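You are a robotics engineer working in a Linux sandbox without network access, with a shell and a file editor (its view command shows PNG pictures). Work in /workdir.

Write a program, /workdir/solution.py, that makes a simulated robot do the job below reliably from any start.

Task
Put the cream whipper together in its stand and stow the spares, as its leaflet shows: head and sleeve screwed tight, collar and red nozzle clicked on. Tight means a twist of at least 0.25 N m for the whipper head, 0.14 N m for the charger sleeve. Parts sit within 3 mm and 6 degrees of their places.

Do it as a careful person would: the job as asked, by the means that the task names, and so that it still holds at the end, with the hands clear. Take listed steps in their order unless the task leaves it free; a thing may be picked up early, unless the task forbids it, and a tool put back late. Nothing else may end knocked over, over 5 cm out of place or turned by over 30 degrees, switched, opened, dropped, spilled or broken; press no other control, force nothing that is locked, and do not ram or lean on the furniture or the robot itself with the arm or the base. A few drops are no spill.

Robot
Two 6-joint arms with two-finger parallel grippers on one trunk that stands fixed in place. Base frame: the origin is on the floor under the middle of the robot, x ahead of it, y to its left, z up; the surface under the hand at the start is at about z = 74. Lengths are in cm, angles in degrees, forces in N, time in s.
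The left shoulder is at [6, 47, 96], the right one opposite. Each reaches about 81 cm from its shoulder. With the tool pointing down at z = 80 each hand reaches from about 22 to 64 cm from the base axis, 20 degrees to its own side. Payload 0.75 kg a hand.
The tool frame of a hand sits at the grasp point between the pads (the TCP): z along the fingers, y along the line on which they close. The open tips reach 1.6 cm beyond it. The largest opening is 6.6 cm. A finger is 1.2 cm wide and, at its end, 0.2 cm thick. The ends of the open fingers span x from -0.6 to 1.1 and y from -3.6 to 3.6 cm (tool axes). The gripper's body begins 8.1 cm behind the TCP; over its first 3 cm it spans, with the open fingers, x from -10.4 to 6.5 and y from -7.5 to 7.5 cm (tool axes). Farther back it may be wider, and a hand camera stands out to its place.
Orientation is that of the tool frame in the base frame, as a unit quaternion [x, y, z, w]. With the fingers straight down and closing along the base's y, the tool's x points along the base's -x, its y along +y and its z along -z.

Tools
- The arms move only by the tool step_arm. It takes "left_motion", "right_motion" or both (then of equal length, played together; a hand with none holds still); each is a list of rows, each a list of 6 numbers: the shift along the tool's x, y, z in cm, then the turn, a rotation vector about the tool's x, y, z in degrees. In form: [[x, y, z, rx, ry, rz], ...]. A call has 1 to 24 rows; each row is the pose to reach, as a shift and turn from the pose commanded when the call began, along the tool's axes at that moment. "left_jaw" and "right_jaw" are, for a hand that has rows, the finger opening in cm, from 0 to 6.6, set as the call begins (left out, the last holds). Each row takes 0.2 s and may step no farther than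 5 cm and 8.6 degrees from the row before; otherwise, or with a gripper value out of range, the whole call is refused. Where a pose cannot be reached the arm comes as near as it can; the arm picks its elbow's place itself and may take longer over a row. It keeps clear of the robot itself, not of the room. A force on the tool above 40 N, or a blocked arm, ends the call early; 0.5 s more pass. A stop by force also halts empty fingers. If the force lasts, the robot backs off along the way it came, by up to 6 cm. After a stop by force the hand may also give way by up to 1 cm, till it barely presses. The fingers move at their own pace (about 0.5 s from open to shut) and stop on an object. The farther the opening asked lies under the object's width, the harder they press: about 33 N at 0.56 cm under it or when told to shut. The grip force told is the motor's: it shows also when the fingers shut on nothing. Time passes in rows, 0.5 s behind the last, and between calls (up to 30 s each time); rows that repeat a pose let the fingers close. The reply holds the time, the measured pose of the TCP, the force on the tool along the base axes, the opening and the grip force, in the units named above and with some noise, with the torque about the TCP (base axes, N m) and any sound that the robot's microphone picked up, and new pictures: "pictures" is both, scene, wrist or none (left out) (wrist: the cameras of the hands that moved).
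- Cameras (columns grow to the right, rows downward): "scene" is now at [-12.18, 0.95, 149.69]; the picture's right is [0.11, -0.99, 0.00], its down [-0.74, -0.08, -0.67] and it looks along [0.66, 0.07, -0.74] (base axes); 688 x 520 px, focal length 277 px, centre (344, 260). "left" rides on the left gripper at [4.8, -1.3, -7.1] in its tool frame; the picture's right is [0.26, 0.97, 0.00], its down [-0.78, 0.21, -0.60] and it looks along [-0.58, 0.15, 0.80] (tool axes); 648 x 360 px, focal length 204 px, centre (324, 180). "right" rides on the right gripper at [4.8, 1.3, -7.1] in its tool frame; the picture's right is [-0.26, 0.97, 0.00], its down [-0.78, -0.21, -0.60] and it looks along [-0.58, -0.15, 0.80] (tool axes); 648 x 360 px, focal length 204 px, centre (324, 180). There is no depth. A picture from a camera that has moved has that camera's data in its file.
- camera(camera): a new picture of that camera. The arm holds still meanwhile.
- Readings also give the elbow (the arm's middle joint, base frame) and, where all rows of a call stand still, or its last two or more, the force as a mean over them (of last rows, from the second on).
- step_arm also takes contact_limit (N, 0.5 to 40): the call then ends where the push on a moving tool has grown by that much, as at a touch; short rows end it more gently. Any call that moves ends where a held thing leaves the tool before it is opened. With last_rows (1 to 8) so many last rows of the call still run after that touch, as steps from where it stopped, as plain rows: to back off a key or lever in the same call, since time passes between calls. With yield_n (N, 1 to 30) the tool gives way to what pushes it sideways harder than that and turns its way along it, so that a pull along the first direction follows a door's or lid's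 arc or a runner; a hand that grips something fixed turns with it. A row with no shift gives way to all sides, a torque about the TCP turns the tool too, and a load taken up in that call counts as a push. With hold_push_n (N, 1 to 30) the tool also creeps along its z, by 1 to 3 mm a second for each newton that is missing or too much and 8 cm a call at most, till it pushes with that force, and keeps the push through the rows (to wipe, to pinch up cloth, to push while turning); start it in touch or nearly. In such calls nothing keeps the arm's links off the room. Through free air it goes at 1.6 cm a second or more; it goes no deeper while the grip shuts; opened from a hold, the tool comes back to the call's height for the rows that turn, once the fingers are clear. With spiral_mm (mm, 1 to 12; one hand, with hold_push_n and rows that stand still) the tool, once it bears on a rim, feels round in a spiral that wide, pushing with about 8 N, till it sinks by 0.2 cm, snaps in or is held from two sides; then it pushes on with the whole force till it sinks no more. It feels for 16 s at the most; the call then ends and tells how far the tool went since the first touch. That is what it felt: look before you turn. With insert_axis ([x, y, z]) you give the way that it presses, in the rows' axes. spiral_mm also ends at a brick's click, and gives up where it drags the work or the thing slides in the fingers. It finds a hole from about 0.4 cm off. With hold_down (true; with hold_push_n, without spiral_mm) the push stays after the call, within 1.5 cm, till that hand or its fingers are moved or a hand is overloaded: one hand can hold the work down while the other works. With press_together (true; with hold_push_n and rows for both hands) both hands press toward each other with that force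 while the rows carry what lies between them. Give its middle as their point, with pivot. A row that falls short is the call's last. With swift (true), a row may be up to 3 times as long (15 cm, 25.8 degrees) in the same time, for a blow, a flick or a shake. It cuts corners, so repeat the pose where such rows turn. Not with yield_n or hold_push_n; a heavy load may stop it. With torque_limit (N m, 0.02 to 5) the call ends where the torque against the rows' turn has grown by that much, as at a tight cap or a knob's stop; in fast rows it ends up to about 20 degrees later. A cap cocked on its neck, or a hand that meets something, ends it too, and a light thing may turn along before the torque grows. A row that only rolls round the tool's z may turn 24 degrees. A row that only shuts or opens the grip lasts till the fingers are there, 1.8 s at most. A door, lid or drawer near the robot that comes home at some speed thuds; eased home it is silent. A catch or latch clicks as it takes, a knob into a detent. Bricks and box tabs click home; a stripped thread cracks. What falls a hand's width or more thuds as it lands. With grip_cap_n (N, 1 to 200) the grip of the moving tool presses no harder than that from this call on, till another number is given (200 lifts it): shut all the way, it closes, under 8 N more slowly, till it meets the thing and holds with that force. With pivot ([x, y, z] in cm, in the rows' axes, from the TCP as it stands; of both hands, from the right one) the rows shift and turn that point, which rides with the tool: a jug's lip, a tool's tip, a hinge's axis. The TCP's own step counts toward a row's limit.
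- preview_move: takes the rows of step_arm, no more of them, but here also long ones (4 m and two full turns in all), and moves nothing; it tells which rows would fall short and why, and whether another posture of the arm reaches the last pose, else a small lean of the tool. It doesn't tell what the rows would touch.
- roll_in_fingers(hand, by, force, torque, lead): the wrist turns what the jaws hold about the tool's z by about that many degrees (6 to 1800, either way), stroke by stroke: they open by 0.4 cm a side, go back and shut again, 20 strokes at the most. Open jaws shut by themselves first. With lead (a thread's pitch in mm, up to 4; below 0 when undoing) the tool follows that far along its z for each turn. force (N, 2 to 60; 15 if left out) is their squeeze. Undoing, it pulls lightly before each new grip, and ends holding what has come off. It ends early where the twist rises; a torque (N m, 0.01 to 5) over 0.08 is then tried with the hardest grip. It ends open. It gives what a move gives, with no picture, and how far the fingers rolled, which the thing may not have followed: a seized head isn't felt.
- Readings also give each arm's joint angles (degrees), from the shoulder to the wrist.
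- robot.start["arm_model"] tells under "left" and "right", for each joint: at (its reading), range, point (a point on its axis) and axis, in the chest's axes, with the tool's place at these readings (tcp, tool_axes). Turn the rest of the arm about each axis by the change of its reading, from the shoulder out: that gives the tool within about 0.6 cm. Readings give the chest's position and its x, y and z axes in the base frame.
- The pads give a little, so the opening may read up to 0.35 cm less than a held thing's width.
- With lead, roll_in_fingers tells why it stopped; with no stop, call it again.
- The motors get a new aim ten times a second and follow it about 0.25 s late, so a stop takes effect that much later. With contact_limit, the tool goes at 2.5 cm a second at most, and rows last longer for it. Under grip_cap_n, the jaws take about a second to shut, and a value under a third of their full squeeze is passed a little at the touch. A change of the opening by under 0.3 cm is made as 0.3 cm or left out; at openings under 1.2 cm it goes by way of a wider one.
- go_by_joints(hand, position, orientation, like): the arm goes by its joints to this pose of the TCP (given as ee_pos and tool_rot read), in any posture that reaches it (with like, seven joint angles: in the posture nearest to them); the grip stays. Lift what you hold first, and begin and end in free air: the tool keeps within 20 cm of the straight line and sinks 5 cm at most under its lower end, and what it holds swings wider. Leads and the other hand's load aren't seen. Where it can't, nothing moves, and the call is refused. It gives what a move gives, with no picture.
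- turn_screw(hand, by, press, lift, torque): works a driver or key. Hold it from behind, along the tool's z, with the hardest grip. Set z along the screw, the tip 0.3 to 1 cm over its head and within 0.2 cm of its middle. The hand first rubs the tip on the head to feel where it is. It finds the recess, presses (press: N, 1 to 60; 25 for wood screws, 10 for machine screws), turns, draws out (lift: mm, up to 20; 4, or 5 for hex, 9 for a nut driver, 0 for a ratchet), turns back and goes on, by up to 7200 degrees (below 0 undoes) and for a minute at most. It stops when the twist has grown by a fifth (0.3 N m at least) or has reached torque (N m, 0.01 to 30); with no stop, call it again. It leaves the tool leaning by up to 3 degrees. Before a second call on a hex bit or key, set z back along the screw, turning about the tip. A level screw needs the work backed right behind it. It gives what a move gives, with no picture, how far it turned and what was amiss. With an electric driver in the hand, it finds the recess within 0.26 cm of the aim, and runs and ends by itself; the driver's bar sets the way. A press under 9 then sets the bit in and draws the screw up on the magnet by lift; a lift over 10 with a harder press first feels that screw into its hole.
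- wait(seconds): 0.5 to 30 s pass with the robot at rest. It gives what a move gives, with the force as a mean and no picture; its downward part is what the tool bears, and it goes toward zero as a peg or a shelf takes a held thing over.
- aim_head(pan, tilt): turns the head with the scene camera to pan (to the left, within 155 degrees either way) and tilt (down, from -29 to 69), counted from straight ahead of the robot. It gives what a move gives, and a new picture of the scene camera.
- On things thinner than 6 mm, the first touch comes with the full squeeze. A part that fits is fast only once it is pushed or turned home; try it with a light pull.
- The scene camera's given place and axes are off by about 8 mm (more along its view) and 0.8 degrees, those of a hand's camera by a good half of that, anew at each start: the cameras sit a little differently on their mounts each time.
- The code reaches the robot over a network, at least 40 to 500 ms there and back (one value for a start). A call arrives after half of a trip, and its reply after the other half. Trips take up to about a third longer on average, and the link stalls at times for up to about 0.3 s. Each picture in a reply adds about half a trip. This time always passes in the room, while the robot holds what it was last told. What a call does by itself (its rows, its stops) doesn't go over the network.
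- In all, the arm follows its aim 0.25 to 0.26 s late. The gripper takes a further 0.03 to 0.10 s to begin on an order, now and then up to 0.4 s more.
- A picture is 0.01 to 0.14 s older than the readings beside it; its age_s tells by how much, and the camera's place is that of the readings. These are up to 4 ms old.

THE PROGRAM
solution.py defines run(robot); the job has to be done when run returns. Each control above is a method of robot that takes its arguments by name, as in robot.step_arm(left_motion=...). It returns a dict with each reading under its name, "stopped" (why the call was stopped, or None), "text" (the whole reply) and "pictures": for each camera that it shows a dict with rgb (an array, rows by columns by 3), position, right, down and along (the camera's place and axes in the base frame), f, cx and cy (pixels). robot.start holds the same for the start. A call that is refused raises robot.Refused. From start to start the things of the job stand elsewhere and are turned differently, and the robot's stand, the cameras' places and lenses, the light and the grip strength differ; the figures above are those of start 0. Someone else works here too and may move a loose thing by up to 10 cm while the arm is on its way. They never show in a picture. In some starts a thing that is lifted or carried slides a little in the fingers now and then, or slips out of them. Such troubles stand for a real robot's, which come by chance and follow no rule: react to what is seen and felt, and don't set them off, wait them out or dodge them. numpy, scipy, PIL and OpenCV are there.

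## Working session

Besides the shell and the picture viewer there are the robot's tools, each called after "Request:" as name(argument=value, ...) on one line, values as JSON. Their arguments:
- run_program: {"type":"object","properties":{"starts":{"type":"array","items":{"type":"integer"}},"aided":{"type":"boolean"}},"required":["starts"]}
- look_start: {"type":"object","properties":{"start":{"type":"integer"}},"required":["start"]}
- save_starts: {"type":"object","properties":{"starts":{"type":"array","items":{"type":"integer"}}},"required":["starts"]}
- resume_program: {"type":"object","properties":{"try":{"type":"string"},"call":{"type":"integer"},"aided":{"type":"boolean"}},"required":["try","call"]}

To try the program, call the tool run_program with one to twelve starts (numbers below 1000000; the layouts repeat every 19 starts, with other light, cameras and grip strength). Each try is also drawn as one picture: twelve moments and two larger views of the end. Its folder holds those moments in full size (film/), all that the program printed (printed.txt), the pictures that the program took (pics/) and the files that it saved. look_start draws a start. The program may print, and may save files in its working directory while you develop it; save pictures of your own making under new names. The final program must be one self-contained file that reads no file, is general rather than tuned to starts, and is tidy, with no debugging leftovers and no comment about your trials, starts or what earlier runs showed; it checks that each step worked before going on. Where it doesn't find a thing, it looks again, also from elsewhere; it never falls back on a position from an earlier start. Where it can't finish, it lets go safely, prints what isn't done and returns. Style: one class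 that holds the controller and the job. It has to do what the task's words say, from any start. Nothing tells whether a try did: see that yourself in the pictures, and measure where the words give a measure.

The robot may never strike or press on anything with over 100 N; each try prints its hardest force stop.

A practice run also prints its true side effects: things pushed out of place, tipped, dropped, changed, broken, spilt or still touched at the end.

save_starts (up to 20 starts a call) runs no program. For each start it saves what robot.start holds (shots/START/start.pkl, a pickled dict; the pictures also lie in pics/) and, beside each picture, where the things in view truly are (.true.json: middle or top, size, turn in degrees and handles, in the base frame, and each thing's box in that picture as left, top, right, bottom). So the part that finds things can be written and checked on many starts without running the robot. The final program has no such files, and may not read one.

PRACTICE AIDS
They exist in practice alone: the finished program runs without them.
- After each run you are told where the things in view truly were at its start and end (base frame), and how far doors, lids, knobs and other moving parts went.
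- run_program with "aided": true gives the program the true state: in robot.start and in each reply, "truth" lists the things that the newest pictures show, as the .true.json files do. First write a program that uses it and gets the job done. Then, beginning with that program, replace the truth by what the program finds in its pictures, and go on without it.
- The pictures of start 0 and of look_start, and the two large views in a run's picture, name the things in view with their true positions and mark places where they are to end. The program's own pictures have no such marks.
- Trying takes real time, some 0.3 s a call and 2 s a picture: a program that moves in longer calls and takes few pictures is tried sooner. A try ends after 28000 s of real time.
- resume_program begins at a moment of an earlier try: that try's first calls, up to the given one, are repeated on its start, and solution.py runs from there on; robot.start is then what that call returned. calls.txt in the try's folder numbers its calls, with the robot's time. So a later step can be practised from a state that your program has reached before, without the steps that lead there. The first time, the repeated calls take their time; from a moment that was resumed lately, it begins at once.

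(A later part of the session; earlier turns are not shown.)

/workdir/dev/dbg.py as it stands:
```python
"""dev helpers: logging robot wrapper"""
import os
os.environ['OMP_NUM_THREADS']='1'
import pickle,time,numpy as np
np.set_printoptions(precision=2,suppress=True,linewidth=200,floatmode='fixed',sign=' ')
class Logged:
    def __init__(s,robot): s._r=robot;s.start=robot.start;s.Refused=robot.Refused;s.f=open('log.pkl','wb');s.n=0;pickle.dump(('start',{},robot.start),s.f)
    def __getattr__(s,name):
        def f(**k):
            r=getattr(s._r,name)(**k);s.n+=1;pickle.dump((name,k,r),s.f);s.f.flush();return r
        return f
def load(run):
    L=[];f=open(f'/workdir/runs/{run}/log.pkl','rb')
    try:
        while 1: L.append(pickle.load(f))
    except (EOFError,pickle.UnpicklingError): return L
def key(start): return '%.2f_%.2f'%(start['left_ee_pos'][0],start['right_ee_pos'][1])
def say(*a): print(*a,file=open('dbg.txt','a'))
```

Request:
run_program(starts=[39,40,41,42,44,49], aided=true)

```text
start 39: the program ran to its end; ended at 586 s after 269 calls; force stops 15, the hardest at 60 N; side effects: cw bottle is still touched; cw head is still touched; picture: runs/035_start39/film.png
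truly, at the start (base frame, cm): whipper stand middle [50.0, 1.5, 76.3], turned -88.0 degrees; whipper flask middle [36.7, 13.0, 79.7], turned -156.0 degrees; neck seal middle [57.1, 32.2, 74.5], turned 169.0 degrees; valve pin middle [37.5, -7.9, 74.8], turned -145.0 degrees; white nozzle middle [42.1, 23.7, 75.1], turned -76.0 degrees; blue nozzle middle [35.0, 3.9, 75.1], turned 137.0 degrees; cream charger middle [36.3, -12.8, 77.2], turned -53.0 degrees; cream charger middle [52.0, -15.6, 77.2], turned 58.0 degrees; cream charger middle [41.7, -29.3, 77.2], turned 159.0 degrees; cream charger middle [30.3, -9.5, 77.2], turned 18.0 degrees; whipper head middle [32.9, 23.4, 76.6], turned 10.0 degrees; valve collar middle [41.1, 28.4, 75.0], turned 26.0 degrees; red nozzle middle [51.3, 19.8, 74.8], turned 93.0 degrees; charger sleeve middle [37.9, -2.3, 75.5], turned 39.0 degrees; charger block middle [44.0, -22.0, 76.0], turned -90.0 degrees; cacao liqueur bottle middle [44.0, -36.0, 82.0], turned -90.0 degrees
truly, at the end (base frame, cm): whipper stand middle [47.1, -2.4, 76.3], turned -88.0 degrees; whipper flask middle [35.2, 10.8, 79.8], turned -163.0 degrees; valve pin middle [37.5, -7.9, 74.8], turned -145.0 degrees; blue nozzle middle [35.0, 3.9, 75.1], turned 137.0 degrees; cream charger middle [36.3, -12.8, 77.2], turned -53.0 degrees; cream charger middle [52.0, -15.6, 77.2], turned 58.0 degrees; cream charger middle [41.7, -29.3, 77.2], turned 159.0 degrees; cream charger middle [30.3, -9.5, 77.2], turned 18.0 degrees; whipper head middle [35.8, 11.5, 87.5], turned -40.0 degrees; valve collar middle [41.1, 28.4, 75.0], turned 26.0 degrees; red nozzle middle [51.3, 19.8, 74.8], turned 93.0 degrees; charger sleeve middle [37.9, -2.3, 75.5], turned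 39.0 degrees; whipper leaflet middle [68.1, 3.5, 87.3], turned -92.0 degrees; brass jigger middle [34.0, -44.5, 77.7], turned -90.0 degrees; blue curacao bottle middle [44.0, -44.5, 82.0], turned -90.0 degrees; charger block middle [44.0, -22.0, 76.0], turned -90.0 degrees
flask: the stand wasn't where it had been
seal: the seal doesn't go home
head: the head doesn't go into its place
head: the left arm is held up on its way
head: the left arm is held up on its way
head: the left arm is held up on its way
head: the left arm is held up on its way
head: the left arm is held up on its way

start 40: the program ran to its end; ended at 1137 s after 566 calls; force stops 0; side effects: none; picture: runs/035_start40/film.png
truly, at the start (base frame, cm): whipper stand middle [47.6, 2.2, 76.3], turned -91.0 degrees; whipper flask middle [43.6, 18.4, 79.7], turned 176.0 degrees; neck seal middle [31.8, 11.8, 74.5], turned 49.0 degrees; valve pin middle [37.5, -16.5, 74.8], turned -154.0 degrees; white nozzle middle [44.1, -33.9, 75.1], turned 94.0 degrees; blue nozzle middle [45.5, -17.3, 75.1], turned -20.0 degrees; cream charger middle [34.4, -9.8, 77.2], turned 21.0 degrees; cream charger middle [30.0, -15.6, 77.2], turned 41.0 degrees; cream charger middle [29.0, -2.6, 77.2], turned 144.0 degrees; cream charger middle [37.2, -33.0, 77.2], turned 159.0 degrees; whipper head middle [52.5, 29.5, 76.6], turned 139.0 degrees; valve collar middle [44.1, 29.4, 75.0], turned -165.0 degrees; red nozzle middle [25.8, 24.2, 74.8], turned -109.0 degrees; charger sleeve middle [36.9, -1.6, 75.5], turned 160.0 degrees; charger block middle [39.0, -27.0, 76.0], turned -90.0 degrees; cacao liqueur bottle middle [39.0, -41.0, 82.0], turned -90.0 degrees
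truly, at the end (base frame, cm): whipper stand middle [47.6, 2.2, 76.3], turned -91.0 degrees; whipper flask middle [47.6, 8.7, 81.1], turned 77.0 degrees; valve pin middle [48.9, 7.4, 89.0], turned 109.0 degrees; white nozzle middle [44.1, -33.9, 75.1], turned 94.0 degrees; blue nozzle middle [45.5, -17.3, 75.1], turned -20.0 degrees; cream charger middle [34.4, -9.8, 77.2], turned 21.0 degrees; cream charger middle [30.0, -15.6, 77.2], turned 41.0 degrees; cream charger middle [29.0, -2.6, 77.2], turned 144.0 degrees; cream charger middle [37.2, -33.0, 77.2], turned 159.0 degrees; whipper head middle [47.0, 8.0, 88.2], turned 136.0 degrees; valve collar middle [44.1, 29.4, 75.0], turned -165.0 degrees; red nozzle middle [25.8, 24.2, 74.8], turned -109.0 degrees; charger sleeve middle [36.9, -1.6, 75.5], turned 160.0 degrees; whipper leaflet middle [64.8, 1.1, 87.3], turned -90.0 degrees; blue curacao bottle middle [39.0, -49.5, 82.0], turned -90.0 degrees; cacao liqueur bottle middle [39.0, -41.0, 82.0], turned -90.0 degrees
collar: the collar isn't where it was
collar: the collar isn't where it was
collar: the collar isn't where it was
collar: the collar isn't where it was
collar: the collar isn't where it was
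collar: the collar isn't where it was

start 41: the program ran to its end; ended at 1193 s after 575 calls; force stops 0; side effects: cw charger is still touched; picture: runs/035_start41/film.png
truly, at the start (base frame, cm): whipper stand middle [40.0, 3.0, 76.3], turned -91.0 degrees; whipper flask middle [46.4, 25.8, 79.7], turned 112.0 degrees; neck seal middle [28.8, 13.5, 74.5], turned -163.0 degrees; valve pin middle [54.3, -17.5, 74.8], turned -56.0 degrees; white nozzle middle [28.2, 30.0, 75.1], turned -81.0 degrees; cream charger middle [25.1, -10.5, 77.2], turned 44.0 degrees; cream charger middle [29.1, 21.2, 77.2], turned -27.0 degrees; cream charger middle [32.0, -8.9, 77.2], turned 79.0 degrees; cream charger middle [41.4, 18.9, 77.2], turned 25.0 degrees; whipper head middle [29.2, 39.3, 76.6], turned 26.0 degrees; valve collar middle [29.5, 2.5, 75.0], turned 144.0 degrees; red nozzle middle [28.3, -2.2, 74.8], turned -2.0 degrees; charger sleeve middle [37.8, 26.4, 75.5], turned 81.0 degrees; charger block middle [39.0, -17.0, 76.0], turned -90.0 degrees; cacao liqueur bottle middle [39.0, -31.0, 82.0], turned -90.0 degrees; white rum bottle middle [48.0, -31.0, 82.0], turned -90.0 degrees
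truly, at the end (base frame, cm): whipper stand middle [38.6, 3.7, 76.3], turned -99.0 degrees; whipper flask middle [39.6, 10.1, 81.2], turned -176.0 degrees; white nozzle middle [28.2, 30.0, 75.1], turned -81.0 degrees; blue nozzle middle [48.8, 32.5, 75.1], turned -121.0 degrees; cream charger middle [40.3, 11.5, 91.3], turned -37.0 degrees; cream charger middle [29.1, 21.2, 77.2], turned -27.0 degrees; cream charger middle [32.0, -8.9, 77.2], turned 79.0 degrees; cream charger middle [41.4, 18.9, 77.2], turned 25.0 degrees; whipper head middle [38.9, 10.7, 88.3], turned 55.0 degrees; valve collar middle [38.6, 8.7, 89.6], turned 140.0 degrees; red nozzle middle [38.6, 8.8, 91.5], turned -101.0 degrees; charger sleeve middle [45.6, -13.3, 76.2], turned 51.0 degrees; whipper leaflet middle [65.1, 11.5, 87.3], turned -90.0 degrees; blue curacao bottle middle [39.0, -39.5, 82.0], turned -90.0 degrees; brass jigger middle [29.0, -39.5, 77.7], turned -90.0 degrees; charger block middle [39.0, -17.0, 76.0], turned -90.0 degrees
collar: the collar has moved
collar: the collar isn't where it was
sleeve: the fingers didn't get the sleeve
sleeve: the fingers didn't get the sleeve
sleeve: the fingers didn't get the sleeve
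sleeve: the fingers didn't get the sleeve
sleeve: the fingers didn't get the sleeve
sleeve: the fingers didn't get the sleeve

start 42: the program ran to its end; ended at 2268 s after 1063 calls; force stops 0; side effects: none; picture: runs/035_start42/film.png
truly, at the start (base frame, cm): whipper stand middle [49.2, 5.5, 76.3], turned 109.0 degrees; whipper flask middle [55.5, 36.2, 79.7], turned -87.0 degrees; neck seal middle [43.1, 23.5, 74.5], turned 8.0 degrees; valve pin middle [52.7, -21.6, 74.8], turned 139.0 degrees; white nozzle middle [31.1, -24.1, 75.1], turned -63.0 degrees; blue nozzle middle [53.4, 30.2, 75.1], turned 75.0 degrees; cream charger middle [53.0, -10.6, 77.2], turned 77.0 degrees; cream charger middle [34.9, -11.9, 77.2], turned -142.0 degrees; cream charger middle [48.0, -24.0, 77.2], turned -151.0 degrees; cream charger middle [60.4, -26.5, 77.2], turned 73.0 degrees; whipper head middle [33.0, 34.1, 76.6], turned -132.0 degrees; valve collar middle [55.7, 23.7, 75.0], turned -146.0 degrees; red nozzle middle [48.5, 22.6, 74.8], turned -167.0 degrees; charger sleeve middle [33.3, 11.5, 75.5], turned -112.0 degrees; cacao liqueur bottle middle [44.0, -31.0, 82.0], turned -90.0 degrees; charger block middle [44.0, -17.0, 76.0], turned -90.0 degrees
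truly, at the end (base frame, cm): whipper stand middle [49.2, 5.5, 76.3], turned 109.0 degrees; whipper flask middle [51.2, -0.7, 81.1], turned 149.0 degrees; blue nozzle middle [49.2, 13.5, 76.5], turned 55.0 degrees; cream charger middle [45.1, 9.4, 78.6], turned 107.0 degrees; cream charger middle [46.4, 5.7, 78.6], turned -82.0 degrees; cream charger middle [43.8, 13.2, 78.6], turned 143.0 degrees; whipper head middle [51.7, -1.5, 88.2], turned -152.0 degrees; charger sleeve middle [50.0, -1.4, 92.4], turned 156.0 degrees; whipper leaflet middle [70.1, 2.9, 87.3], turned -90.0 degrees; charger block middle [44.0, -17.0, 76.0], turned -90.0 degrees; cacao liqueur bottle middle [44.0, -31.0, 82.0], turned -90.0 degrees
flask: the flask isn't where it was
head: the head doesn't come tight
pin: no hand gets the pin to its place

start 44: the program ran to its end; ended at 1129 s after 690 calls; force stops 0; side effects: cw head is still touched; picture: runs/035_start44/film.png
truly, at the start (base frame, cm): whipper stand middle [43.1, 5.8, 76.3], turned -89.0 degrees; whipper flask middle [51.8, 23.1, 79.7], turned -45.0 degrees; neck seal middle [54.2, 35.1, 74.5], turned -71.0 degrees; valve pin middle [37.3, -26.4, 74.8], turned -51.0 degrees; white nozzle middle [50.1, -14.1, 75.1], turned -60.0 degrees; blue nozzle middle [40.8, 20.5, 75.1], turned 19.0 degrees; cream charger middle [54.9, -14.8, 77.2], turned -107.0 degrees; cream charger middle [32.8, -30.9, 77.2], turned 142.0 degrees; cream charger middle [52.2, 10.7, 77.2], turned -130.0 degrees; cream charger middle [30.8, -20.8, 78.2], turned 110.0 degrees; whipper head middle [32.1, 28.4, 76.6], turned 11.0 degrees; valve collar middle [42.1, 29.2, 75.0], turned -83.0 degrees; red nozzle middle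 [32.9, 14.7, 74.8], turned -167.0 degrees; charger sleeve middle [33.1, -7.5, 75.5], turned -119.0 degrees; cacao liqueur bottle middle [44.0, -36.0, 82.0], turned -90.0 degrees; charger block middle [41.4, -20.7, 76.0], turned -89.0 degrees
truly, at the end (base frame, cm): whipper stand middle [43.1, 5.8, 76.3], turned -89.0 degrees; whipper flask middle [43.0, 12.4, 81.2], turned 100.0 degrees; neck seal middle [43.0, 12.4, 86.7], turned 152.0 degrees; valve pin middle [37.3, -26.4, 74.8], turned -51.0 degrees; white nozzle middle [50.1, -14.1, 75.1], turned -60.0 degrees; blue nozzle middle [40.8, 20.5, 75.1], turned 19.0 degrees; cream charger middle [54.9, -14.8, 77.2], turned -107.0 degrees; cream charger middle [32.8, -30.9, 77.2], turned 142.0 degrees; cream charger middle [52.2, 10.7, 77.2], turned -130.0 degrees; cream charger middle [30.8, -20.8, 78.2], turned 110.0 degrees; whipper head middle [42.2, 12.0, 88.2], turned 116.0 degrees; valve collar middle [42.1, 29.2, 75.0], turned -83.0 degrees; red nozzle middle [32.9, 14.7, 74.8], turned -167.0 degrees; charger sleeve middle [33.1, -7.5, 75.5], turned -119.0 degrees; whipper leaflet middle [69.1, 10.6, 87.3], turned -90.0 degrees; brass jigger middle [34.0, -44.5, 77.7], turned -90.0 degrees
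head: the fingers didn't get the head
head: the fingers didn't get the head
head: the fingers didn't get the head
head: the fingers didn't get the head
head: the fingers didn't get the head
head: the fingers didn't get the head

start 49: the program ran to its end; ended at 1166 s after 611 calls; force stops 0; side effects: cw head is still touched; picture: runs/035_start49/film.png
truly, at the start (base frame, cm): whipper stand middle [52.2, 14.7, 76.3], turned -89.0 degrees; whipper flask middle [39.7, 9.7, 79.7], turned -128.0 degrees; neck seal middle [34.6, 25.4, 74.5], turned 36.0 degrees; valve pin middle [49.4, 0.4, 74.8], turned 86.0 degrees; white nozzle middle [32.7, 5.5, 75.1], turned 143.0 degrees; blue nozzle middle [43.4, 29.2, 75.1], turned -43.0 degrees; cream charger middle [62.1, -23.7, 77.2], turned 127.0 degrees; cream charger middle [58.2, -14.1, 77.2], turned 83.0 degrees; cream charger middle [52.3, -6.0, 77.2], turned 32.0 degrees; cream charger middle [54.1, -18.1, 77.2], turned -91.0 degrees; whipper head middle [33.7, 39.2, 76.6], turned 97.0 degrees; valve collar middle [43.6, 46.5, 75.0], turned -88.0 degrees; red nozzle middle [39.9, 18.7, 74.8], turned 158.0 degrees; charger sleeve middle [39.3, 0.5, 75.5], turned -150.0 degrees; charger block middle [44.0, -12.0, 76.0], turned -90.0 degrees; cacao liqueur bottle middle [44.0, -26.0, 82.0], turned -90.0 degrees
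truly, at the end (base frame, cm): whipper stand middle [52.2, 14.7, 76.3], turned -89.0 degrees; whipper flask middle [51.9, 21.3, 81.2], turned -90.0 degrees; neck seal middle [51.8, 21.5, 86.7], turned 153.0 degrees; valve pin middle [49.4, 0.4, 74.8], turned 86.0 degrees; white nozzle middle [32.7, 5.5, 75.1], turned 143.0 degrees; blue nozzle middle [43.4, 29.2, 75.1], turned -43.0 degrees; cream charger middle [62.1, -23.7, 77.2], turned 127.0 degrees; cream charger middle [58.2, -14.1, 77.2], turned 83.0 degrees; cream charger middle [52.3, -6.0, 77.2], turned 32.0 degrees; cream charger middle [54.1, -18.1, 77.2], turned -91.0 degrees; whipper head middle [51.3, 20.7, 88.3], turned 150.0 degrees; valve collar middle [43.6, 46.5, 75.0], turned -88.0 degrees; red nozzle middle [39.9, 18.7, 74.8], turned 158.0 degrees; charger sleeve middle [39.3, 0.5, 75.5], turned -150.0 degrees; whipper leaflet middle [69.1, 11.5, 87.3], turned -91.0 degrees; brass jigger middle [34.0, -34.5, 77.7], turned -90.0 degrees
head: the head doesn't come tight
head: the fingers didn't get the head
head: the fingers didn't get the head
head: the fingers didn't get the head
head: the fingers didn't get the head
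head: the fingers didn't get the head
```

```bash
cd /workdir; sort -k3 -n /tmp/mem.txt | tail -1; cat runs/035_start39/dbg.txt | cut -c1-200 | sed -n '/screw head/,$p' | head -220
```

```text
Mem:            3984        2823         878          13         507        1160
```

```bash
cd /workdir && cat runs/035_start39/dbg.txt | cut -c1-190 | grep -v "bottle\|leaflet" | head -60
```

```text
  69  146    = 0.46 block [ 44.29 -21.75  75.99] yaw 0 tilt 0 true-belief [-0.29 -0.25  0.01] yaw -90 tilt 0
  69  146    = 0.41 stand [ 50.25   1.86  76.31] yaw -88 tilt 0 true-belief [-0.25 -0.36 -0.01] yaw -88 tilt 0
  69  146    = 0.55 jigger [ 34.31 -44.33  77.75] yaw 0 tilt 0 true-belief [-0.31 -0.17 -0.05] yaw -90 tilt 0
  69  146    = 0.57 flask [ 36.80  13.32  79.73] yaw 0 tilt 0 true-belief [-0.10 -0.32 -0.03] yaw -156 tilt 0
  69  146    = 0.47 head [ 33.08  22.76  76.54] yaw 9 tilt 0 true-belief [-0.02 -0.28  0.06] yaw 10 tilt 0
  69  146    = 0.73 seal [ 57.18  32.57  74.52] yaw -0 tilt 0 true-belief [-0.08 -0.37 -0.02] yaw 169 tilt 0
  69  146    = 0.55 red nozzle [ 51.39  20.32  74.70] yaw 92 tilt 105 true-belief [-0.09 -0.34  0.05] yaw 93 tilt 105
  69  146    = 0.59 blue nozzle [ 35.13   4.15  75.26] yaw -0 tilt 0 true-belief [-0.13 -0.25  0.02] yaw 137 tilt 0
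  69  146    = 0.54 sleeve [38.08 -2.04 75.54] yaw 39 tilt 90 true-belief [-0.18 -0.26 -0.04] yaw 39 tilt 90
  69  146    = 0.62 charger [30.48 -9.23 77.24] yaw -0 tilt 0 true-belief [-0.18 -0.27 -0.04] yaw 18 tilt 0
  69  146    = 0.51 charger [ 52.31 -15.34  77.27] yaw -0 tilt 0 true-belief [-0.31 -0.26 -0.07] yaw 58 tilt 0
  69  146    = 0.51 charger [ 42.05 -29.05  77.25] yaw 0 tilt 0 true-belief [-0.35 -0.25 -0.05] yaw 159 tilt 0
  69  146    = 0.50 charger [ 36.47 -12.51  77.26] yaw -0 tilt 0 true-belief [-0.17 -0.29 -0.06] yaw -53 tilt 0
  69  146    = 0.41 pin [37.69 -7.68 74.78] yaw -0 tilt 0 true-belief [-0.19 -0.22  0.02] yaw -145 tilt 0
  69  146    = 0.31 white nozzle [ 42.13  24.00  75.30] yaw -0 tilt 0 true-belief [-0.03 -0.30 -0.01] yaw -76 tilt 0
  69  146    = 0.22 collar [ 41.13  28.73  74.88] yaw 9 tilt 90 true-belief [-0.03 -0.33  0.12] yaw 26 tilt 90
  69  146 CHECKPOINT 0 cpu 80 mem 531
  74  188    = inspected flask [ 36.83  13.28  79.72] yaw 0 tilt 0 true-belief [-0.13 -0.28 -0.02] yaw -156 tilt 0
  74  188 plan flask flask -> cost 1.0 left tilt 20 spin 250 stop None
  74  188 inspect_seat left flask
  79  198      = refit False moved [ 0.00  0.00  0.00] stand [ 50.25   1.86  76.31] yaw -88 tilt 0 true-belief [-3.15 -4.26 -0.01] yaw -88 tilt 0
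  79  198   search stand
  89  220 TROUBLE the stand wasn't where it had been
  89  220 recover
  94  230    = inspected flask [ 36.80  13.29  79.75] yaw -0 tilt 0 true-belief [-0.10 -0.29 -0.05] yaw -156 tilt 0
  94  230 plan flask flask -> cost 1.0 left tilt 20 spin 20 stop None
  94  230 inspect_seat left flask
  99  241      = refit True moved [-0.27  0.04  0.08] stand [47.13 -2.09 76.29] yaw -88 tilt 0 true-belief [-0.03 -0.31  0.01] yaw -88 tilt 0
  99  241 pick left flask . 20.00 .
 102  249      = refit True moved [-0.02 -0.00 -0.01] flask [ 36.78  13.29  79.74] yaw -0 tilt 0 true-belief [-0.08 -0.29 -0.04] yaw -156 tilt 0
 105  256   shut left flask . -> None F [-2.4, 3.0, 0.0] jaw 4.93
 106  258 insert left flask .
 108  262      = held flask [ 46.96   4.14  84.59] yaw -70 tilt 1 true-belief [-0.06 -0.34  0.01] yaw 134 tilt 1
 108  262      = refit True moved [ 0.04  0.00 -0.01] stand [47.17 -2.08 76.28] yaw -87 tilt 0 true-belief [-0.07 -0.32  0.02] yaw -88 tilt 0
 111  269   lower left . 290.00 0.80 3 0.25 -> [-0.07  0.19  0.35] F [-0.1, 0.0, 0.4] jaw 4.93
 112  271   lower left . 290.00 0 4 -> [ 0.10 -0.05  0.07] F [-3.9, 5.3, 2.9] jaw 4.93
 116  276    = PEEK flask [ 46.87   4.41  81.13] yaw -70 tilt 0 true-belief [ 0.03 -0.41 -0.03] yaw 135 tilt 0
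 116  276    = PEEK stand [47.17 -2.08 76.28] yaw -87 tilt 0 true-belief [-0.07 -0.32  0.02] yaw -88 tilt 0
 116  276 CHECKPOINT 1 cpu 83 mem 531
 121  286    = inspected seal [ 57.15  32.62  74.59] yaw 0 tilt 0 true-belief [-0.05 -0.42 -0.09] yaw 169 tilt 0
 121  286 plan seal seal -> cost 2.9 left tilt 20 spin 300 stop None
 121  286 inspect_seat left seal
 126  297      = refit True moved [ 0.14 -0.13 -0.01] flask [ 47.01   4.28  81.12] yaw -70 tilt 0 true-belief [-0.11 -0.28 -0.02] yaw 135 tilt 0
 126  297 pick left seal . 300.00 .
 129  304      = refit True moved [ 0.03 -0.02  0.00] seal [ 57.18  32.60  74.59] yaw 0 tilt 0 true-belief [-0.08 -0.40 -0.09] yaw 169 tilt 0
 132  311   shut left seal . -> None F [-1.4, 0.1, 0.3] jaw 0.75
 133  313 insert left seal .
 135  317      = held seal [ 46.94   4.16  88.66] yaw 0 tilt 0 true-belief [-0.14 -0.46  0.04] yaw 166 tilt 1
 135  317      = refit True moved [ 0.00  0.02  0.04] flask [ 47.01   4.31  81.16] yaw -70 tilt 0 true-belief [-0.11 -0.31 -0.06] yaw 135 tilt 0
 138  323   lower left . 0.00 0.22 3 0.20 -> [ 0.13 -0.20  0.59] F [4.8, -6.2, 6.7] jaw 0.75
 139  325   lower left . 0.00 0 4 -> [ 0.09 -0.17  0.54] F [-1.3, 0.0, 9.4] jaw 0.75
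 142  330 press seal seal
 153  351 TROUBLE the seal doesn't go home
 153  351 recover
 153  351 press seal seal
 166  371    = PEEK seal [ 47.01   4.31  86.66] yaw 0 tilt 0 true-belief [-0.21 -0.21 -0.06] yaw 168 tilt 0
 166  371    = PEEK flask [ 47.01   4.31  81.16] yaw -70 tilt 0 true-belief [-0.21 -0.21 -0.06] yaw 137 tilt 0
 166  371 CHECKPOINT 2 cpu 84 mem 531
 171  383    = inspected head [ 33.05  22.81  76.51] yaw 10 tilt 0 true-belief [ 0.01 -0.33  0.09] yaw 10 tilt 0
 171  383 plan head head -> cost 1.7 left tilt 20 spin 40 stop None
```

```bash
cd /workdir && for s in 40 41 42 44 49; do echo == $s; cat runs/035_start$s/dbg.txt | cut -c1-230 | grep "twists\|TROUBLE\|screw\|PEEK head\|PEEK sleeve\|PEEK seal" | sed 's/  */ /g' | head -60; done
```

```text
== 40
 138 278 = PEEK seal [ 48.07 8.93 86.59] yaw 70 tilt 0 true-belief [-0.47 -0.33 0.01] yaw 119 tilt 0
 165 326 screw head head
 178 350 z 86.20 jaw 5.91 twists 13 12 13 14 7 15 13 14
 188 370 z 86.20 jaw 5.9 twists 14 12 12 11 11
 202 397 z 86.06 jaw 5.84 twists 17 15 9 17 13 15 12 14
 217 425 z 85.98 jaw 5.82 twists 12 10 14 16 11 9 17 12
 231 452 z 85.84 jaw 5.86 twists 20 14 14 16 14 13 8 17
 245 479 z 85.77 jaw 5.89 twists 10 14 19 14 13 11 9 13
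 259 506 z 85.67 jaw 5.91 twists 13 14 16 13 11 17 12 14
 273 529 z 85.38 jaw 5.84 twists 14 22 38 21 44 40 41 42 43
 277 534 = PEEK head [ 47.98 8.95 87.98] yaw 133 tilt 0 true-belief [-0.42 -0.30 0.22] yaw 135 tilt 0
 304 587 = PEEK head [ 48.00 8.86 88.20] yaw 135 tilt 0 true-belief [-0.36 -0.19 0.00] yaw 136 tilt 0
 311 605 TROUBLE the collar isn't where it was
 396 776 TROUBLE the collar isn't where it was
 439 858 TROUBLE the collar isn't where it was
 507 1000 TROUBLE the collar isn't where it was
 526 1046 TROUBLE the collar isn't where it was
 566 1137 TROUBLE the collar isn't where it was
== 41
 139 308 = PEEK seal [ 40.59 9.00 86.61] yaw -100 tilt 0 true-belief [-0.59 0.40 0.09] yaw 92 tilt 0
 165 363 screw head head
 175 384 z 86.43 jaw 5.89 twists 18 17 20 21 21 22
 189 413 z 86.25 jaw 5.93 twists 20 22 16 18 24 22 18 20
 203 442 z 86.25 jaw 5.93 twists 16 14 20 15 15 15 19 14
 217 471 z 86.14 jaw 5.93 twists 19 13 15 21 25 21 21 19
 231 500 z 85.98 jaw 5.93 twists 19 16 16 20 16 18 16 15
 245 529 z 85.96 jaw 5.93 twists 13 17 15 20 19 20 16 21
 256 552 z 85.77 jaw 5.89 twists 24 23 19 18 19
 286 597 z 85.47 jaw 5.85 twists 22 21 23 34 44 37 43 42 50 51 47 47 51 46 44 43 41 44 44 49 50 53 44 44
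 324 649 z 85.60 jaw 5.85 twists 14 28 49 42 43 44 44 43 38 48 43 47 41 46 45 44 42 42 43 39 45 45 46 49 44 47 50 41 52 32 49 59
 328 654 = PEEK head [ 40.40 9.11 88.20] yaw 59 tilt 0 true-belief [-0.35 0.29 0.00] yaw 65 tilt 0
 362 731 = PEEK head [ 40.41 8.97 88.40] yaw 64 tilt 0 true-belief [-0.28 0.50 -0.20] yaw 63 tilt 0
 379 778 TROUBLE the collar has moved
 387 792 TROUBLE the collar isn't where it was
 438 900 = PEEK head [ 40.48 8.99 88.32] yaw 61 tilt 0 true-belief [-0.25 0.48 -0.12] yaw 63 tilt 0
 472 974 = PEEK head [ 40.54 8.93 88.38] yaw 62 tilt 0 true-belief [-0.31 0.55 -0.18] yaw 63 tilt 0
 498 1036 = PEEK head [ 40.49 8.93 88.37] yaw 61 tilt 0 true-belief [-0.26 0.55 -0.17] yaw 63 tilt 0
 534 1116 screw sleeve sleeve
 539 1128 TROUBLE the fingers didn't get the sleeve
 542 1134 screw sleeve sleeve
 547 1143 TROUBLE the fingers didn't get the sleeve
 550 1148 screw sleeve sleeve
 554 1155 TROUBLE the fingers didn't get the sleeve
 557 1160 screw sleeve sleeve
 561 1168 TROUBLE the fingers didn't get the sleeve
 564 1173 screw sleeve sleeve
 568 1181 TROUBLE the fingers didn't get the sleeve
 571 1186 screw sleeve sleeve
 575 1193 TROUBLE the fingers didn't get the sleeve
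== 42
 74 179 TROUBLE the flask isn't where it was
 153 334 = PEEK seal [51.55 -0.44 86.73] yaw 50 tilt 0 true-belief [-0.25 -0.26 0.17] yaw 57 tilt 6
 185 405 screw head head
 195 428 z 86.30 jaw 5.93 twists 17 14 11 18
 203 445 z 86.33 jaw 5.89 twists 12 17 18
 212 465 z 86.17 jaw 5.89 twists 19 7 19 18
 222 486 z 86.18 jaw 5.85 twists 15 15 20 23
 452 889 TROUBLE the head doesn't come tight
 455 894 screw head head
 466 921 z 86.28 jaw 5.85 twists 21 15 22 15 19
 477 944 z 86.28 jaw 5.85 twists 19 17 18 21 26
 484 958 z 86.26 jaw 5.89 twists 26 23
 495 982 z 86.14 jaw 5.89 twists 19 17 18 19 25
 503 1001 z 86.16 jaw 5.85 twists 13 19 24
 518 1031 z 86.09 jaw 5.85 twists 26 19 27 29 27 30 26 13
 530 1057 z 85.99 jaw 5.85 twists 15 15 20 15 19
 537 1070 z 86.04 jaw 5.89 twists 26
 548 1094 z 85.98 jaw 5.89 twists 16 14 21 15 21
 557 1115 z 85.84 jaw 5.85 twists 21 18 15 24
 568 1139 z 85.76 jaw 5.89 twists 22 19 5 15 36
 577 1157 z 85.78 jaw 5.81 twists 47 58
 581 1162 = PEEK head [51.54 -0.40 88.38] yaw -136 tilt 1 true-belief [-0.33 -0.08 -0.18] yaw -132 tilt 0
 607 1228 TROUBLE no hand gets the pin to its place
 637 1300 = PEEK head [51.54 -0.41 88.31] yaw -132 tilt 1 true-belief [-0.32 -0.06 -0.11] yaw -133 tilt 0
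 671 1369 = PEEK head [51.61 -0.40 88.30] yaw -133 tilt 1 true-belief [-0.28 -0.15 -0.10] yaw -134 tilt 0
 700 1426 = PEEK head [51.65 -0.42 88.30] yaw -133 tilt 1 true-belief [-0.32 -0.14 -0.10] yaw -134 tilt 0
 731 1510 = PEEK head [51.72 -0.44 88.34] yaw -132 tilt 1 true-belief [-0.39 -0.11 -0.14] yaw -134 tilt 0
 767 1586 screw sleeve sleeve
 775 1603 z 89.79 jaw 2.96 twists 13 5 18 21
 784 1622 z 89.78 jaw 2.93 twists 17 10 14 16
 792 1641 z 89.75 jaw 2.93 twists 14 6 16 19
 800 1659 z 89.69 jaw 2.96 twists 13 4 16 15
 808 1678 z 89.69 jaw 2.93 twists 16 8 14 12
 816 1696 z 89.66 jaw 2.89 twists 15 6 13 15
 824 1715 z 89.56 jaw 2.96 twists 18 5 14 13
 832 1733 z 89.55 jaw 2.89 twists 13 3 12 15
 840 1751 z 89.57 jaw 2.89 twists 16 4 13 13
 848 1769 z 89.51 jaw 2.93 twists 18 8 14 12
 856 1788 z 89.44 jaw 2.89 twists 12 6 15 15
 864 1806 z 89.45 jaw 2.89 twists 16 6 15 15
 872 1825 z 89.40 jaw 2.93 twists 19 6 12 16
 883 1846 z 89.13 jaw 2.89 twists 14 19 24 31 34 40 43
 887 1851 = PEEK sleeve [50.29 -1.41 92.13] yaw -36 tilt 1 true-belief [-0.29 0.11 0.27] yaw 156 tilt 0
 887 1851 = PEEK head [51.67 -0.44 88.24] yaw -133 tilt 1 true-belief [-0.41 -0.14 -0.04] yaw -152 tilt 0
== 44
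 137 286 = PEEK seal [ 42.64 12.49 86.64] yaw -30 tilt 0 true-belief [ 0.36 -0.19 0.06] yaw -103 tilt 0
 165 340 screw head head
 177 361 z 86.43 jaw 5.86 twists 15 14 16 16 14 17 21 14
 192 389 z 86.32 jaw 5.86 twists 15 16 16 17 14 14 14 20
 206 416 z 86.19 jaw 5.89 twists 12 14 20 15 15 14 14 16
 217 438 z 86.15 jaw 5.86 twists 16 16 16 15 17 18
 231 465 z 86.05 jaw 5.89 twists 12 17 13 18 16 22 14 14
 245 492 z 85.92 jaw 5.92 twists 17 20 18 17 19 14 14 15
 259 519 z 85.85 jaw 5.92 twists 18 12 12 18 18 15 15 11
 293 564 z 85.05 jaw 5.83 twists 17 26 32 34 24 28 49 38 42 40 43 39 44 45 36 39 33 45 39 41 41 34 36 39 39 36 41 39
 339 619 z 85.42 jaw 5.83 twists 29 40 37 41 40 48 43 41 42 38 37 32 49 36 44 38 37 43 46 40 35 37 31 39 33 50 37 35 39 41 47 27 37 30 39 41 43 39 42 38
 365 653 z 84.99 jaw 5.83 twists 37 29 9 25 41 36 36 51 38 34 32 38 36 33 39 42 41 42 45 45 39
 411 708 z 85.46 jaw 5.83 twists 28 42 40 40 38 42 36 36 39 43 46 40 42 36 42 42 36 39 35 44 42 25 37 38 33 43 35 39 31 45 35 38 35 40 37 44 43 48 43 41
 457 761 z 85.75 jaw 5.86 twists 39 34 39 40 38 40 38 39 38 42 42 36 38 42 41 41 42 41 37 28 44 40 46 44 40 39 35 39 35 32 41 37 35 31 39 39 38 37 40 43
 499 814 z 85.28 jaw 5.83 twists 21 31 39 42 35 35 37 40 27 40 38 39 42 43 37 37 34 39 42 37 38 37 41 33 36 39 41 36 37 33 36 37 34 38 37 44
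 545 868 z 85.57 jaw 5.89 twists 33 42 43 43 41 29 41 37 40 47 43 45 38 42 38 34 37 40 45 41 39 45 29 38 33 38 35 38 23 45 38 37 34 43 41 38 35 42 41 35
 552 884 TROUBLE the fingers didn't get the head
 555 889 screw head head
 560 898 TROUBLE the fingers didn't get the head
 563 903 screw head head
 575 924 z 86.53 jaw 5.86 twists 29 25 24 26 29 23 29 24
 585 944 z 86.41 jaw 5.86 twists 28 16 8 26 28
 613 984 z 86.16 jaw 5.83 twists 29 28 24 35 39 38 41 34 40 39 34 37 37 38 37 38 41 35 41 42 31 22
 627 1011 z 86.25 jaw 5.86 twists 30 26 30 26 24 27 26 17
 641 1038 z 86.06 jaw 5.86 twists 23 12 32 28 16 21 23 25
 659 1069 z 85.62 jaw 5.89 twists 31 23 22 30 29 31 41 37 41 30 24 19
 666 1086 TROUBLE the fingers didn't get the head
 669 1091 screw head head
 674 1100 TROUBLE the fingers didn't get the head
 677 1105 screw head head
 682 1114 TROUBLE the fingers didn't get the head
 685 1119 screw head head
 690 1128 TROUBLE the fingers didn't get the head
== 49
 142 342 = PEEK seal [ 51.65 21.47 86.69] yaw -170 tilt 0 true-belief [ 0.25 -0.27 -0.09] yaw -134 tilt 0
 172 410 screw head head
 184 435 z 86.45 jaw 5.84 twists 12 10 9 11 8 9 14 6
 198 466 z 86.37 jaw 5.84 twists 12 8 9 10 13 13 12 11
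 212 497 z 86.25 jaw 5.87 twists 14 10 9 11 10 13 11 10
 226 528 z 86.15 jaw 5.91 twists 8 9 7 15 11 10 16 11
 237 553 z 86.08 jaw 5.87 twists 15 8 14 10 16 15
 251 584 z 85.95 jaw 5.91 twists 9 7 9 8 12 11 11 12
 265 614 z 85.87 jaw 5.91 twists 12 11 11 7 14 11 14 7
 282 650 z 85.07 jaw 5.84 twists 17 28 27 32 15 19 16 20 17 18 14
 322 711 z 85.64 jaw 5.87 twists 21 34 30 25 29 31 37 37 32 28 29 34 37 36 33 36 34 28 35 36 30 37 32 33 25 33 33 35 30 35 29 29 18 22
 356 767 z 85.57 jaw 5.87 twists 17 17 12 23 26 29 31 36 36 29 34 35 26 36 36 27 33 32 28 22 35 28 31 28 30 28 32 29
 383 810 z 85.19 jaw 5.84 twists 33 30 30 26 30 17 26 31 34 30 34 30 30 34 26 29 35 32 32 30 34
 429 877 z 85.55 jaw 5.87 twists 26 33 33 35 33 30 30 40 39 37 35 39 39 36 38 34 36 29 33 36 26 28 33 37 32 32 31 33 37 29 32 31 36 32 31 35 30 30 29 33
 475 943 z 85.75 jaw 5.87 twists 28 31 30 32 32 38 26 37 33 34 29 32 28 34 35 28 29 27 30 33 34 29 31 22 31 29 28 33 29 23 33 31 30 30 27 24 34 34 27 29
 521 1010 z 85.70 jaw 5.84 twists 21 25 28 27 26 21 21 28 27 25 29 24 27 25 32 31 32 25 31 37 31 30 23 36 31 31 33 29 28 31 29 23 32 29 28 29 31 30 35 31
 568 1079 z 85.48 jaw 5.81 twists 27 25 29 31 34 27 27 27 28 35 28 28 31 28 32 31 30 34 31 33 34 36 27 32 33 29 36 30 34 27 32 33 30 28 27 32 34 32 36 34
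 570 1082 TROUBLE the head doesn't come tight
 573 1087 screw head head
 579 1103 TROUBLE the fingers didn't get the head
 582 1108 screw head head
 587 1118 TROUBLE the fingers didn't get the head
 590 1124 screw head head
 595 1134 TROUBLE the fingers didn't get the head
 598 1140 screw head head
 603 1150 TROUBLE the fingers didn't get the head
 606 1156 screw head head
 611 1166 TROUBLE the fingers didn't get the head
```

```bash
cd /workdir && ./py - <<'E'
from runner import *
for run,a,b,h in (('035_start49',250,330,'left'),('035_start44',245,300,'left')):
    L=load(run)
    for i in range(a,b):
        n,k,r=L[i]
        if n=='step_arm' and (i<a+42 or i%3==0): print(i,'%.0f'%r['t'],r[h+'_ee_pos'],r[h+'_force'],r[h+'_ft_torque'],r[h+'_opening'],r[h+'_grasp_force'],r[h+'_joint angles'][-1])
E
```

```text
250 582 [51.47, 21.13, 88.44] [0.5, -1.3, 7.5] [0.14, -0.24, 0.11] 5.91 33.0 -148.8
251 584 [51.5, 21.19, 88.42] [7.0, -5.1, 8.1] [0.18, 0.01, 0.11] 5.91 32.8 -168.7
252 585 [51.56, 21.18, 88.43] [5.4, -2.3, 2.0] [0.24, 0.21, 0.07] 5.91 32.6 -168.8
253 586 [51.54, 21.23, 88.42] [-2.6, 1.6, -1.9] [-0.07, -0.01, -0.03] 6.6 0.1 -168.7
254 592 [52.03, 20.98, 91.05] [-11.1, 5.1, -0.9] [-0.03, -0.15, -0.05] 6.6 0.1 -21.7
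255 594 [52.17, 21.04, 91.05] [6.2, -2.8, 0.4] [0.03, 0.07, 0.02] 6.6 0.0 -8.8
256 597 [52.12, 20.88, 88.66] [1.6, -0.2, -0.3] [0.07, -0.02, 0.05] 6.6 0.1 -8.9
257 599 [52.11, 20.89, 88.66] [1.5, -0.2, 0.2] [0.14, -0.01, 0.04] 5.91 32.7 -8.9
258 602 [51.95, 20.77, 88.64] [4.6, -3.4, 8.8] [-0.19, 0.08, 0.11] 5.91 32.7 -28.6
259 603 [51.76, 20.78, 88.64] [7.3, -4.9, 11.6] [0.18, 0.36, 0.08] 5.91 32.7 -48.4
260 605 [51.65, 20.75, 88.61] [2.5, -1.0, 9.2] [0.15, 0.11, 0.1] 5.91 32.8 -68.7
261 607 [51.55, 20.79, 88.58] [2.4, -2.0, 9.0] [0.17, -0.05, 0.06] 5.91 32.7 -88.6
262 609 [51.46, 20.85, 88.57] [7.4, -4.5, 9.9] [0.19, 0.25, 0.1] 5.91 33.1 -108.2
263 611 [51.42, 20.93, 88.53] [6.9, -4.3, 11.9] [0.32, 0.22, 0.08] 5.91 33.1 -128.3
264 613 [51.41, 21.04, 88.53] [7.6, -4.3, 10.2] [0.3, 0.13, 0.12] 5.91 33.0 -148.3
265 614 [51.39, 21.14, 88.52] [-2.0, -0.8, 6.1] [-0.14, -0.3, 0.07] 5.91 33.1 -168.6
266 616 [51.36, 21.16, 88.54] [-3.8, 2.7, 0.1] [-0.16, -0.01, -0.04] 5.91 32.9 -168.7
267 618 [51.37, 21.21, 88.54] [-3.1, 2.5, -0.5] [-0.1, -0.06, -0.01] 6.6 0.0 -168.7
268 623 [51.95, 20.97, 90.9] [-11.2, 5.2, 0.1] [-0.04, -0.09, -0.08] 6.6 0.0 -21.5
269 625 [52.08, 21.04, 90.96] [3.9, -2.5, 0.4] [0.06, 0.07, 0.02] 6.6 0.0 -8.5
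270 628 [52.1, 20.86, 88.45] [3.5, -2.8, 0.3] [0.08, 0.0, 0.09] 6.6 0.1 -8.7
271 630 [52.13, 20.88, 88.45] [-1.3, 1.4, 0.5] [-0.18, -0.09, 0.04] 5.94 33.0 -8.7
272 632 [51.94, 20.79, 88.43] [5.0, -2.3, 8.8] [-0.14, -0.01, 0.16] 5.94 33.0 -28.4
273 634 [51.8, 20.68, 88.44] [6.8, -4.5, 8.3] [0.17, 0.01, 0.25] 5.94 33.3 -48.4
274 636 [51.83, 20.71, 88.32] [-0.1, -1.5, 16.9] [0.13, -0.31, 0.27] 5.94 33.2 -51.9
275 638 [51.83, 20.73, 88.05] [8.5, -5.7, 20.2] [0.24, 0.02, 0.29] 5.91 32.5 -55.8
276 639 [51.76, 20.79, 87.72] [6.2, -2.6, 19.9] [0.27, -0.05, 0.13] 5.87 31.1 -60.4
277 641 [51.72, 20.96, 87.64] [5.3, -2.8, 5.5] [-0.15, -0.43, 0.18] 5.84 29.5 -80.2
278 643 [51.66, 21.0, 87.64] [7.3, -4.1, 5.7] [-0.03, -0.19, 0.14] 5.84 30.4 -100.2
279 645 [51.61, 21.07, 87.64] [9.9, -5.2, 7.0] [-0.11, -0.27, 0.18] 5.84 30.0 -120.2
280 647 [51.51, 21.1, 87.65] [5.6, -3.7, 4.4] [-0.26, -0.49, 0.16] 5.84 29.9 -140.3
281 649 [51.47, 21.19, 87.64] [-0.7, -1.6, 2.5] [-0.42, -0.45, 0.17] 5.84 30.2 -160.6
282 650 [51.45, 21.14, 87.63] [9.5, -7.0, 7.2] [-0.2, 0.03, 0.11] 5.84 29.8 -168.3
283 652 [51.43, 21.14, 87.66] [-6.7, 2.9, -0.2] [-0.16, -0.13, -0.03] 5.84 29.7 -168.4
284 653 [51.38, 21.21, 87.68] [-7.1, 3.7, -1.4] [-0.12, -0.04, 0.01] 6.6 0.1 -168.4
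285 659 [52.15, 20.84, 90.77] [1.2, -1.2, 0.2] [-0.04, -0.09, -0.14] 6.6 0.0 -21.5
286 661 [51.96, 21.04, 90.61] [-0.5, -0.1, -1.3] [-0.07, 0.0, 0.03] 6.6 0.1 -8.7
287 663 [52.05, 20.95, 88.44] [0.5, -0.6, 0.2] [0.04, 0.1, 0.05] 6.6 0.1 -8.7
288 665 [52.04, 20.94, 88.44] [-4.2, 1.1, -0.7] [0.14, -0.25, 0.07] 5.87 33.1 -8.8
289 668 [51.99, 20.78, 88.41] [5.1, -2.3, 8.1] [0.09, 0.0, 0.2] 5.87 32.9 -28.5
290 670 [51.95, 20.83, 88.38] [7.3, -3.9, 21.2] [0.2, 0.0, 0.32] 5.87 32.9 -32.2
291 671 [51.93, 20.83, 88.2] [8.3, -5.8, 21.3] [0.44, 0.06, 0.28] 5.87 33.3 -36.2
294 675 [51.88, 20.79, 88.2] [5.6, -3.0, 19.5] [0.07, -0.04, 0.29] 5.87 33.6 -48.0
297 678 [51.82, 20.79, 88.17] [8.0, -4.9, 22.1] [0.47, 0.04, 0.29] 5.87 33.0 -60.0
300 683 [51.71, 20.77, 88.18] [2.0, -2.6, 19.5] [0.12, -0.01, 0.33] 5.87 32.1 -71.6
303 686 [51.65, 20.77, 88.18] [3.3, -3.2, 19.7] [0.08, -0.11, 0.31] 5.87 32.6 -84.0
306 690 [51.58, 20.82, 88.17] [7.6, -4.5, 21.4] [0.42, 0.01, 0.25] 5.87 33.1 -96.1
309 694 [51.53, 20.85, 88.17] [6.3, -5.2, 21.2] [0.0, -0.13, 0.27] 5.87 33.0 -107.7
312 698 [51.51, 20.89, 88.17] [6.5, -5.0, 20.9] [-0.09, -0.13, 0.3] 5.87 32.9 -119.7
315 702 [51.43, 20.97, 88.16] [5.3, -3.3, 19.1] [0.08, -0.15, 0.31] 5.87 32.7 -131.8
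318 705 [51.43, 20.99, 88.15] [3.5, -3.5, 21.2] [-0.05, -0.21, 0.33] 5.87 33.6 -143.7
321 709 [51.41, 21.09, 88.18] [-1.3, -0.1, 17.5] [-0.1, -0.31, 0.18] 5.87 32.6 -156.3
324 714 [51.57, 21.09, 88.21] [6.8, -3.9, 0.0] [0.08, 0.06, -0.02] 6.6 0.1 -168.5
327 724 [51.95, 21.06, 88.5] [-6.7, 3.6, -1.0] [-0.07, -0.04, -0.02] 6.6 0.1 -8.8
245 492 [42.39, 12.28, 88.23] [0.6, -1.8, 9.4] [-0.25, 0.09, 0.14] 5.92 33.4 -167.0
246 493 [42.38, 12.28, 88.25] [-0.4, 0.7, 0.7] [0.0, 0.14, -0.1] 5.92 33.3 -167.1
247 494 [42.49, 12.28, 88.28] [1.9, -1.2, 0.2] [0.07, 0.11, -0.08] 6.61 0.0 -167.1
248 500 [43.1, 11.69, 90.62] [-6.3, 5.9, -0.7] [-0.02, -0.06, -0.11] 6.61 0.1 -20.3
249 501 [43.09, 11.79, 90.61] [2.9, -3.6, -0.2] [0.01, 0.11, -0.01] 6.61 0.1 -7.4
250 503 [43.1, 11.82, 88.08] [3.3, -2.8, -0.6] [-0.09, -0.01, -0.06] 6.61 0.0 -7.3
251 505 [43.11, 11.8, 88.08] [7.1, -7.5, 1.8] [0.28, 0.04, -0.01] 5.92 32.5 -7.3
252 508 [42.96, 11.77, 88.08] [5.0, -4.2, 7.3] [0.15, -0.15, 0.17] 5.92 32.8 -26.9
253 509 [42.84, 11.78, 88.04] [7.2, -6.1, 8.2] [0.15, -0.09, 0.1] 5.92 33.3 -47.0
254 511 [42.72, 11.77, 88.04] [2.9, -2.0, 7.9] [-0.05, -0.21, 0.11] 5.92 32.8 -66.9
255 512 [42.6, 11.83, 88.04] [6.9, -5.5, 6.8] [-0.06, -0.21, 0.15] 5.92 32.9 -87.0
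256 514 [42.53, 11.92, 88.01] [6.3, -5.8, 8.9] [-0.18, -0.14, 0.15] 5.92 33.4 -107.0
257 516 [42.47, 12.05, 88.0] [5.1, -6.1, 7.2] [-0.02, -0.05, 0.12] 5.92 32.9 -127.2
258 517 [42.49, 12.17, 87.99] [4.9, -6.0, 8.3] [-0.11, -0.13, 0.13] 5.92 32.9 -147.6
259 519 [42.51, 12.29, 87.98] [6.1, -6.5, 9.2] [-0.21, 0.21, 0.1] 5.92 33.4 -167.2
260 520 [42.51, 12.28, 88.0] [4.3, -2.5, 0.1] [0.25, 0.12, -0.03] 5.92 32.9 -167.2
261 521 [42.58, 12.3, 88.0] [3.7, -2.9, -0.8] [-0.06, 0.04, -0.03] 6.61 0.0 -167.2
262 526 [43.06, 11.61, 90.48] [-0.5, -0.8, 0.6] [0.1, 0.06, -0.09] 6.61 0.0 -20.2
263 528 [43.07, 11.73, 90.51] [5.9, -5.7, 0.3] [0.04, -0.08, 0.01] 6.61 0.1 -7.4
264 530 [43.05, 11.95, 88.16] [-6.0, 5.9, -1.4] [-0.08, -0.03, -0.08] 6.61 0.1 -7.3
265 532 [43.06, 11.83, 88.19] [-6.9, 5.5, -0.7] [-0.13, -0.18, -0.02] 5.92 32.7 -7.3
266 535 [42.93, 11.75, 88.14] [7.3, -4.0, 10.3] [0.2, 0.13, 0.15] 5.92 32.8 -26.9
267 536 [42.89, 11.75, 88.13] [5.5, -4.2, 9.9] [0.18, 0.09, 0.24] 5.92 33.4 -47.0
268 538 [42.82, 11.77, 88.12] [5.7, -5.3, 22.2] [0.13, -0.1, 0.3] 5.92 33.6 -50.7
269 539 [42.75, 11.77, 87.93] [2.0, -4.0, 17.7] [0.04, -0.28, 0.33] 5.92 32.5 -54.8
270 540 [42.71, 11.78, 87.57] [6.3, -6.3, 18.1] [0.16, 0.01, 0.21] 5.89 32.1 -59.0
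271 542 [42.62, 11.72, 87.46] [7.7, -7.9, 8.4] [0.13, 0.09, 0.23] 5.83 30.3 -79.2
272 544 [42.59, 11.76, 87.44] [6.6, -7.2, 20.7] [0.13, 0.24, 0.45] 5.83 30.6 -82.4
273 545 [42.6, 11.83, 87.42] [-0.2, -1.8, 16.9] [-0.13, -0.3, 0.38] 5.83 30.4 -86.5
274 546 [42.59, 11.83, 87.42] [5.3, -6.0, 19.3] [0.04, 0.12, 0.39] 5.83 30.0 -90.6
275 547 [42.57, 11.86, 87.42] [6.9, -7.6, 20.0] [0.06, 0.06, 0.36] 5.83 30.0 -94.6
276 548 [42.56, 11.86, 87.42] [6.7, -7.3, 19.9] [0.05, 0.06, 0.39] 5.83 30.2 -98.3
277 548 [42.52, 11.87, 87.41] [6.7, -6.9, 19.6] [0.08, 0.13, 0.35] 5.83 30.4 -102.4
278 550 [42.52, 11.88, 87.4] [5.3, -7.1, 19.5] [0.1, 0.15, 0.4] 5.83 30.2 -106.2
279 550 [42.51, 11.92, 87.43] [6.8, -8.4, 20.5] [0.19, 0.26, 0.41] 5.83 30.3 -110.6
280 552 [42.51, 11.93, 87.42] [0.1, -0.7, 17.3] [-0.17, -0.45, 0.36] 5.83 29.9 -114.7
281 553 [42.51, 11.97, 87.42] [5.0, -6.5, 18.6] [-0.11, -0.06, 0.36] 5.83 30.1 -118.5
282 554 [42.49, 12.0, 87.4] [6.6, -6.8, 19.0] [-0.01, 0.06, 0.3] 5.83 30.4 -122.6
283 555 [42.48, 11.97, 87.4] [7.0, -5.9, 18.2] [0.03, 0.1, 0.42] 5.83 30.3 -126.6
284 556 [42.48, 11.99, 87.4] [6.0, -6.6, 17.3] [-0.27, -0.05, 0.36] 5.83 30.3 -130.7
285 557 [42.48, 12.05, 87.4] [6.8, -7.3, 18.9] [0.07, 0.2, 0.38] 5.83 30.6 -134.4
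286 558 [42.47, 12.06, 87.43] [6.9, -7.3, 17.7] [0.06, 0.06, 0.38] 5.83 29.9 -138.7
288 560 [42.46, 12.09, 87.42] [6.9, -7.6, 19.2] [0.06, 0.15, 0.33] 5.83 30.4 -146.5
291 562 [42.52, 12.16, 87.41] [2.5, -3.7, 18.8] [-0.06, -0.26, 0.35] 5.83 30.0 -158.8
294 566 [42.51, 12.23, 87.44] [-4.3, 4.7, 0.1] [-0.19, -0.31, -0.03] 5.83 30.2 -167.2
297 574 [43.16, 11.72, 90.59] [4.7, -5.4, 0.8] [0.03, 0.11, -0.02] 6.61 0.1 -7.5
```

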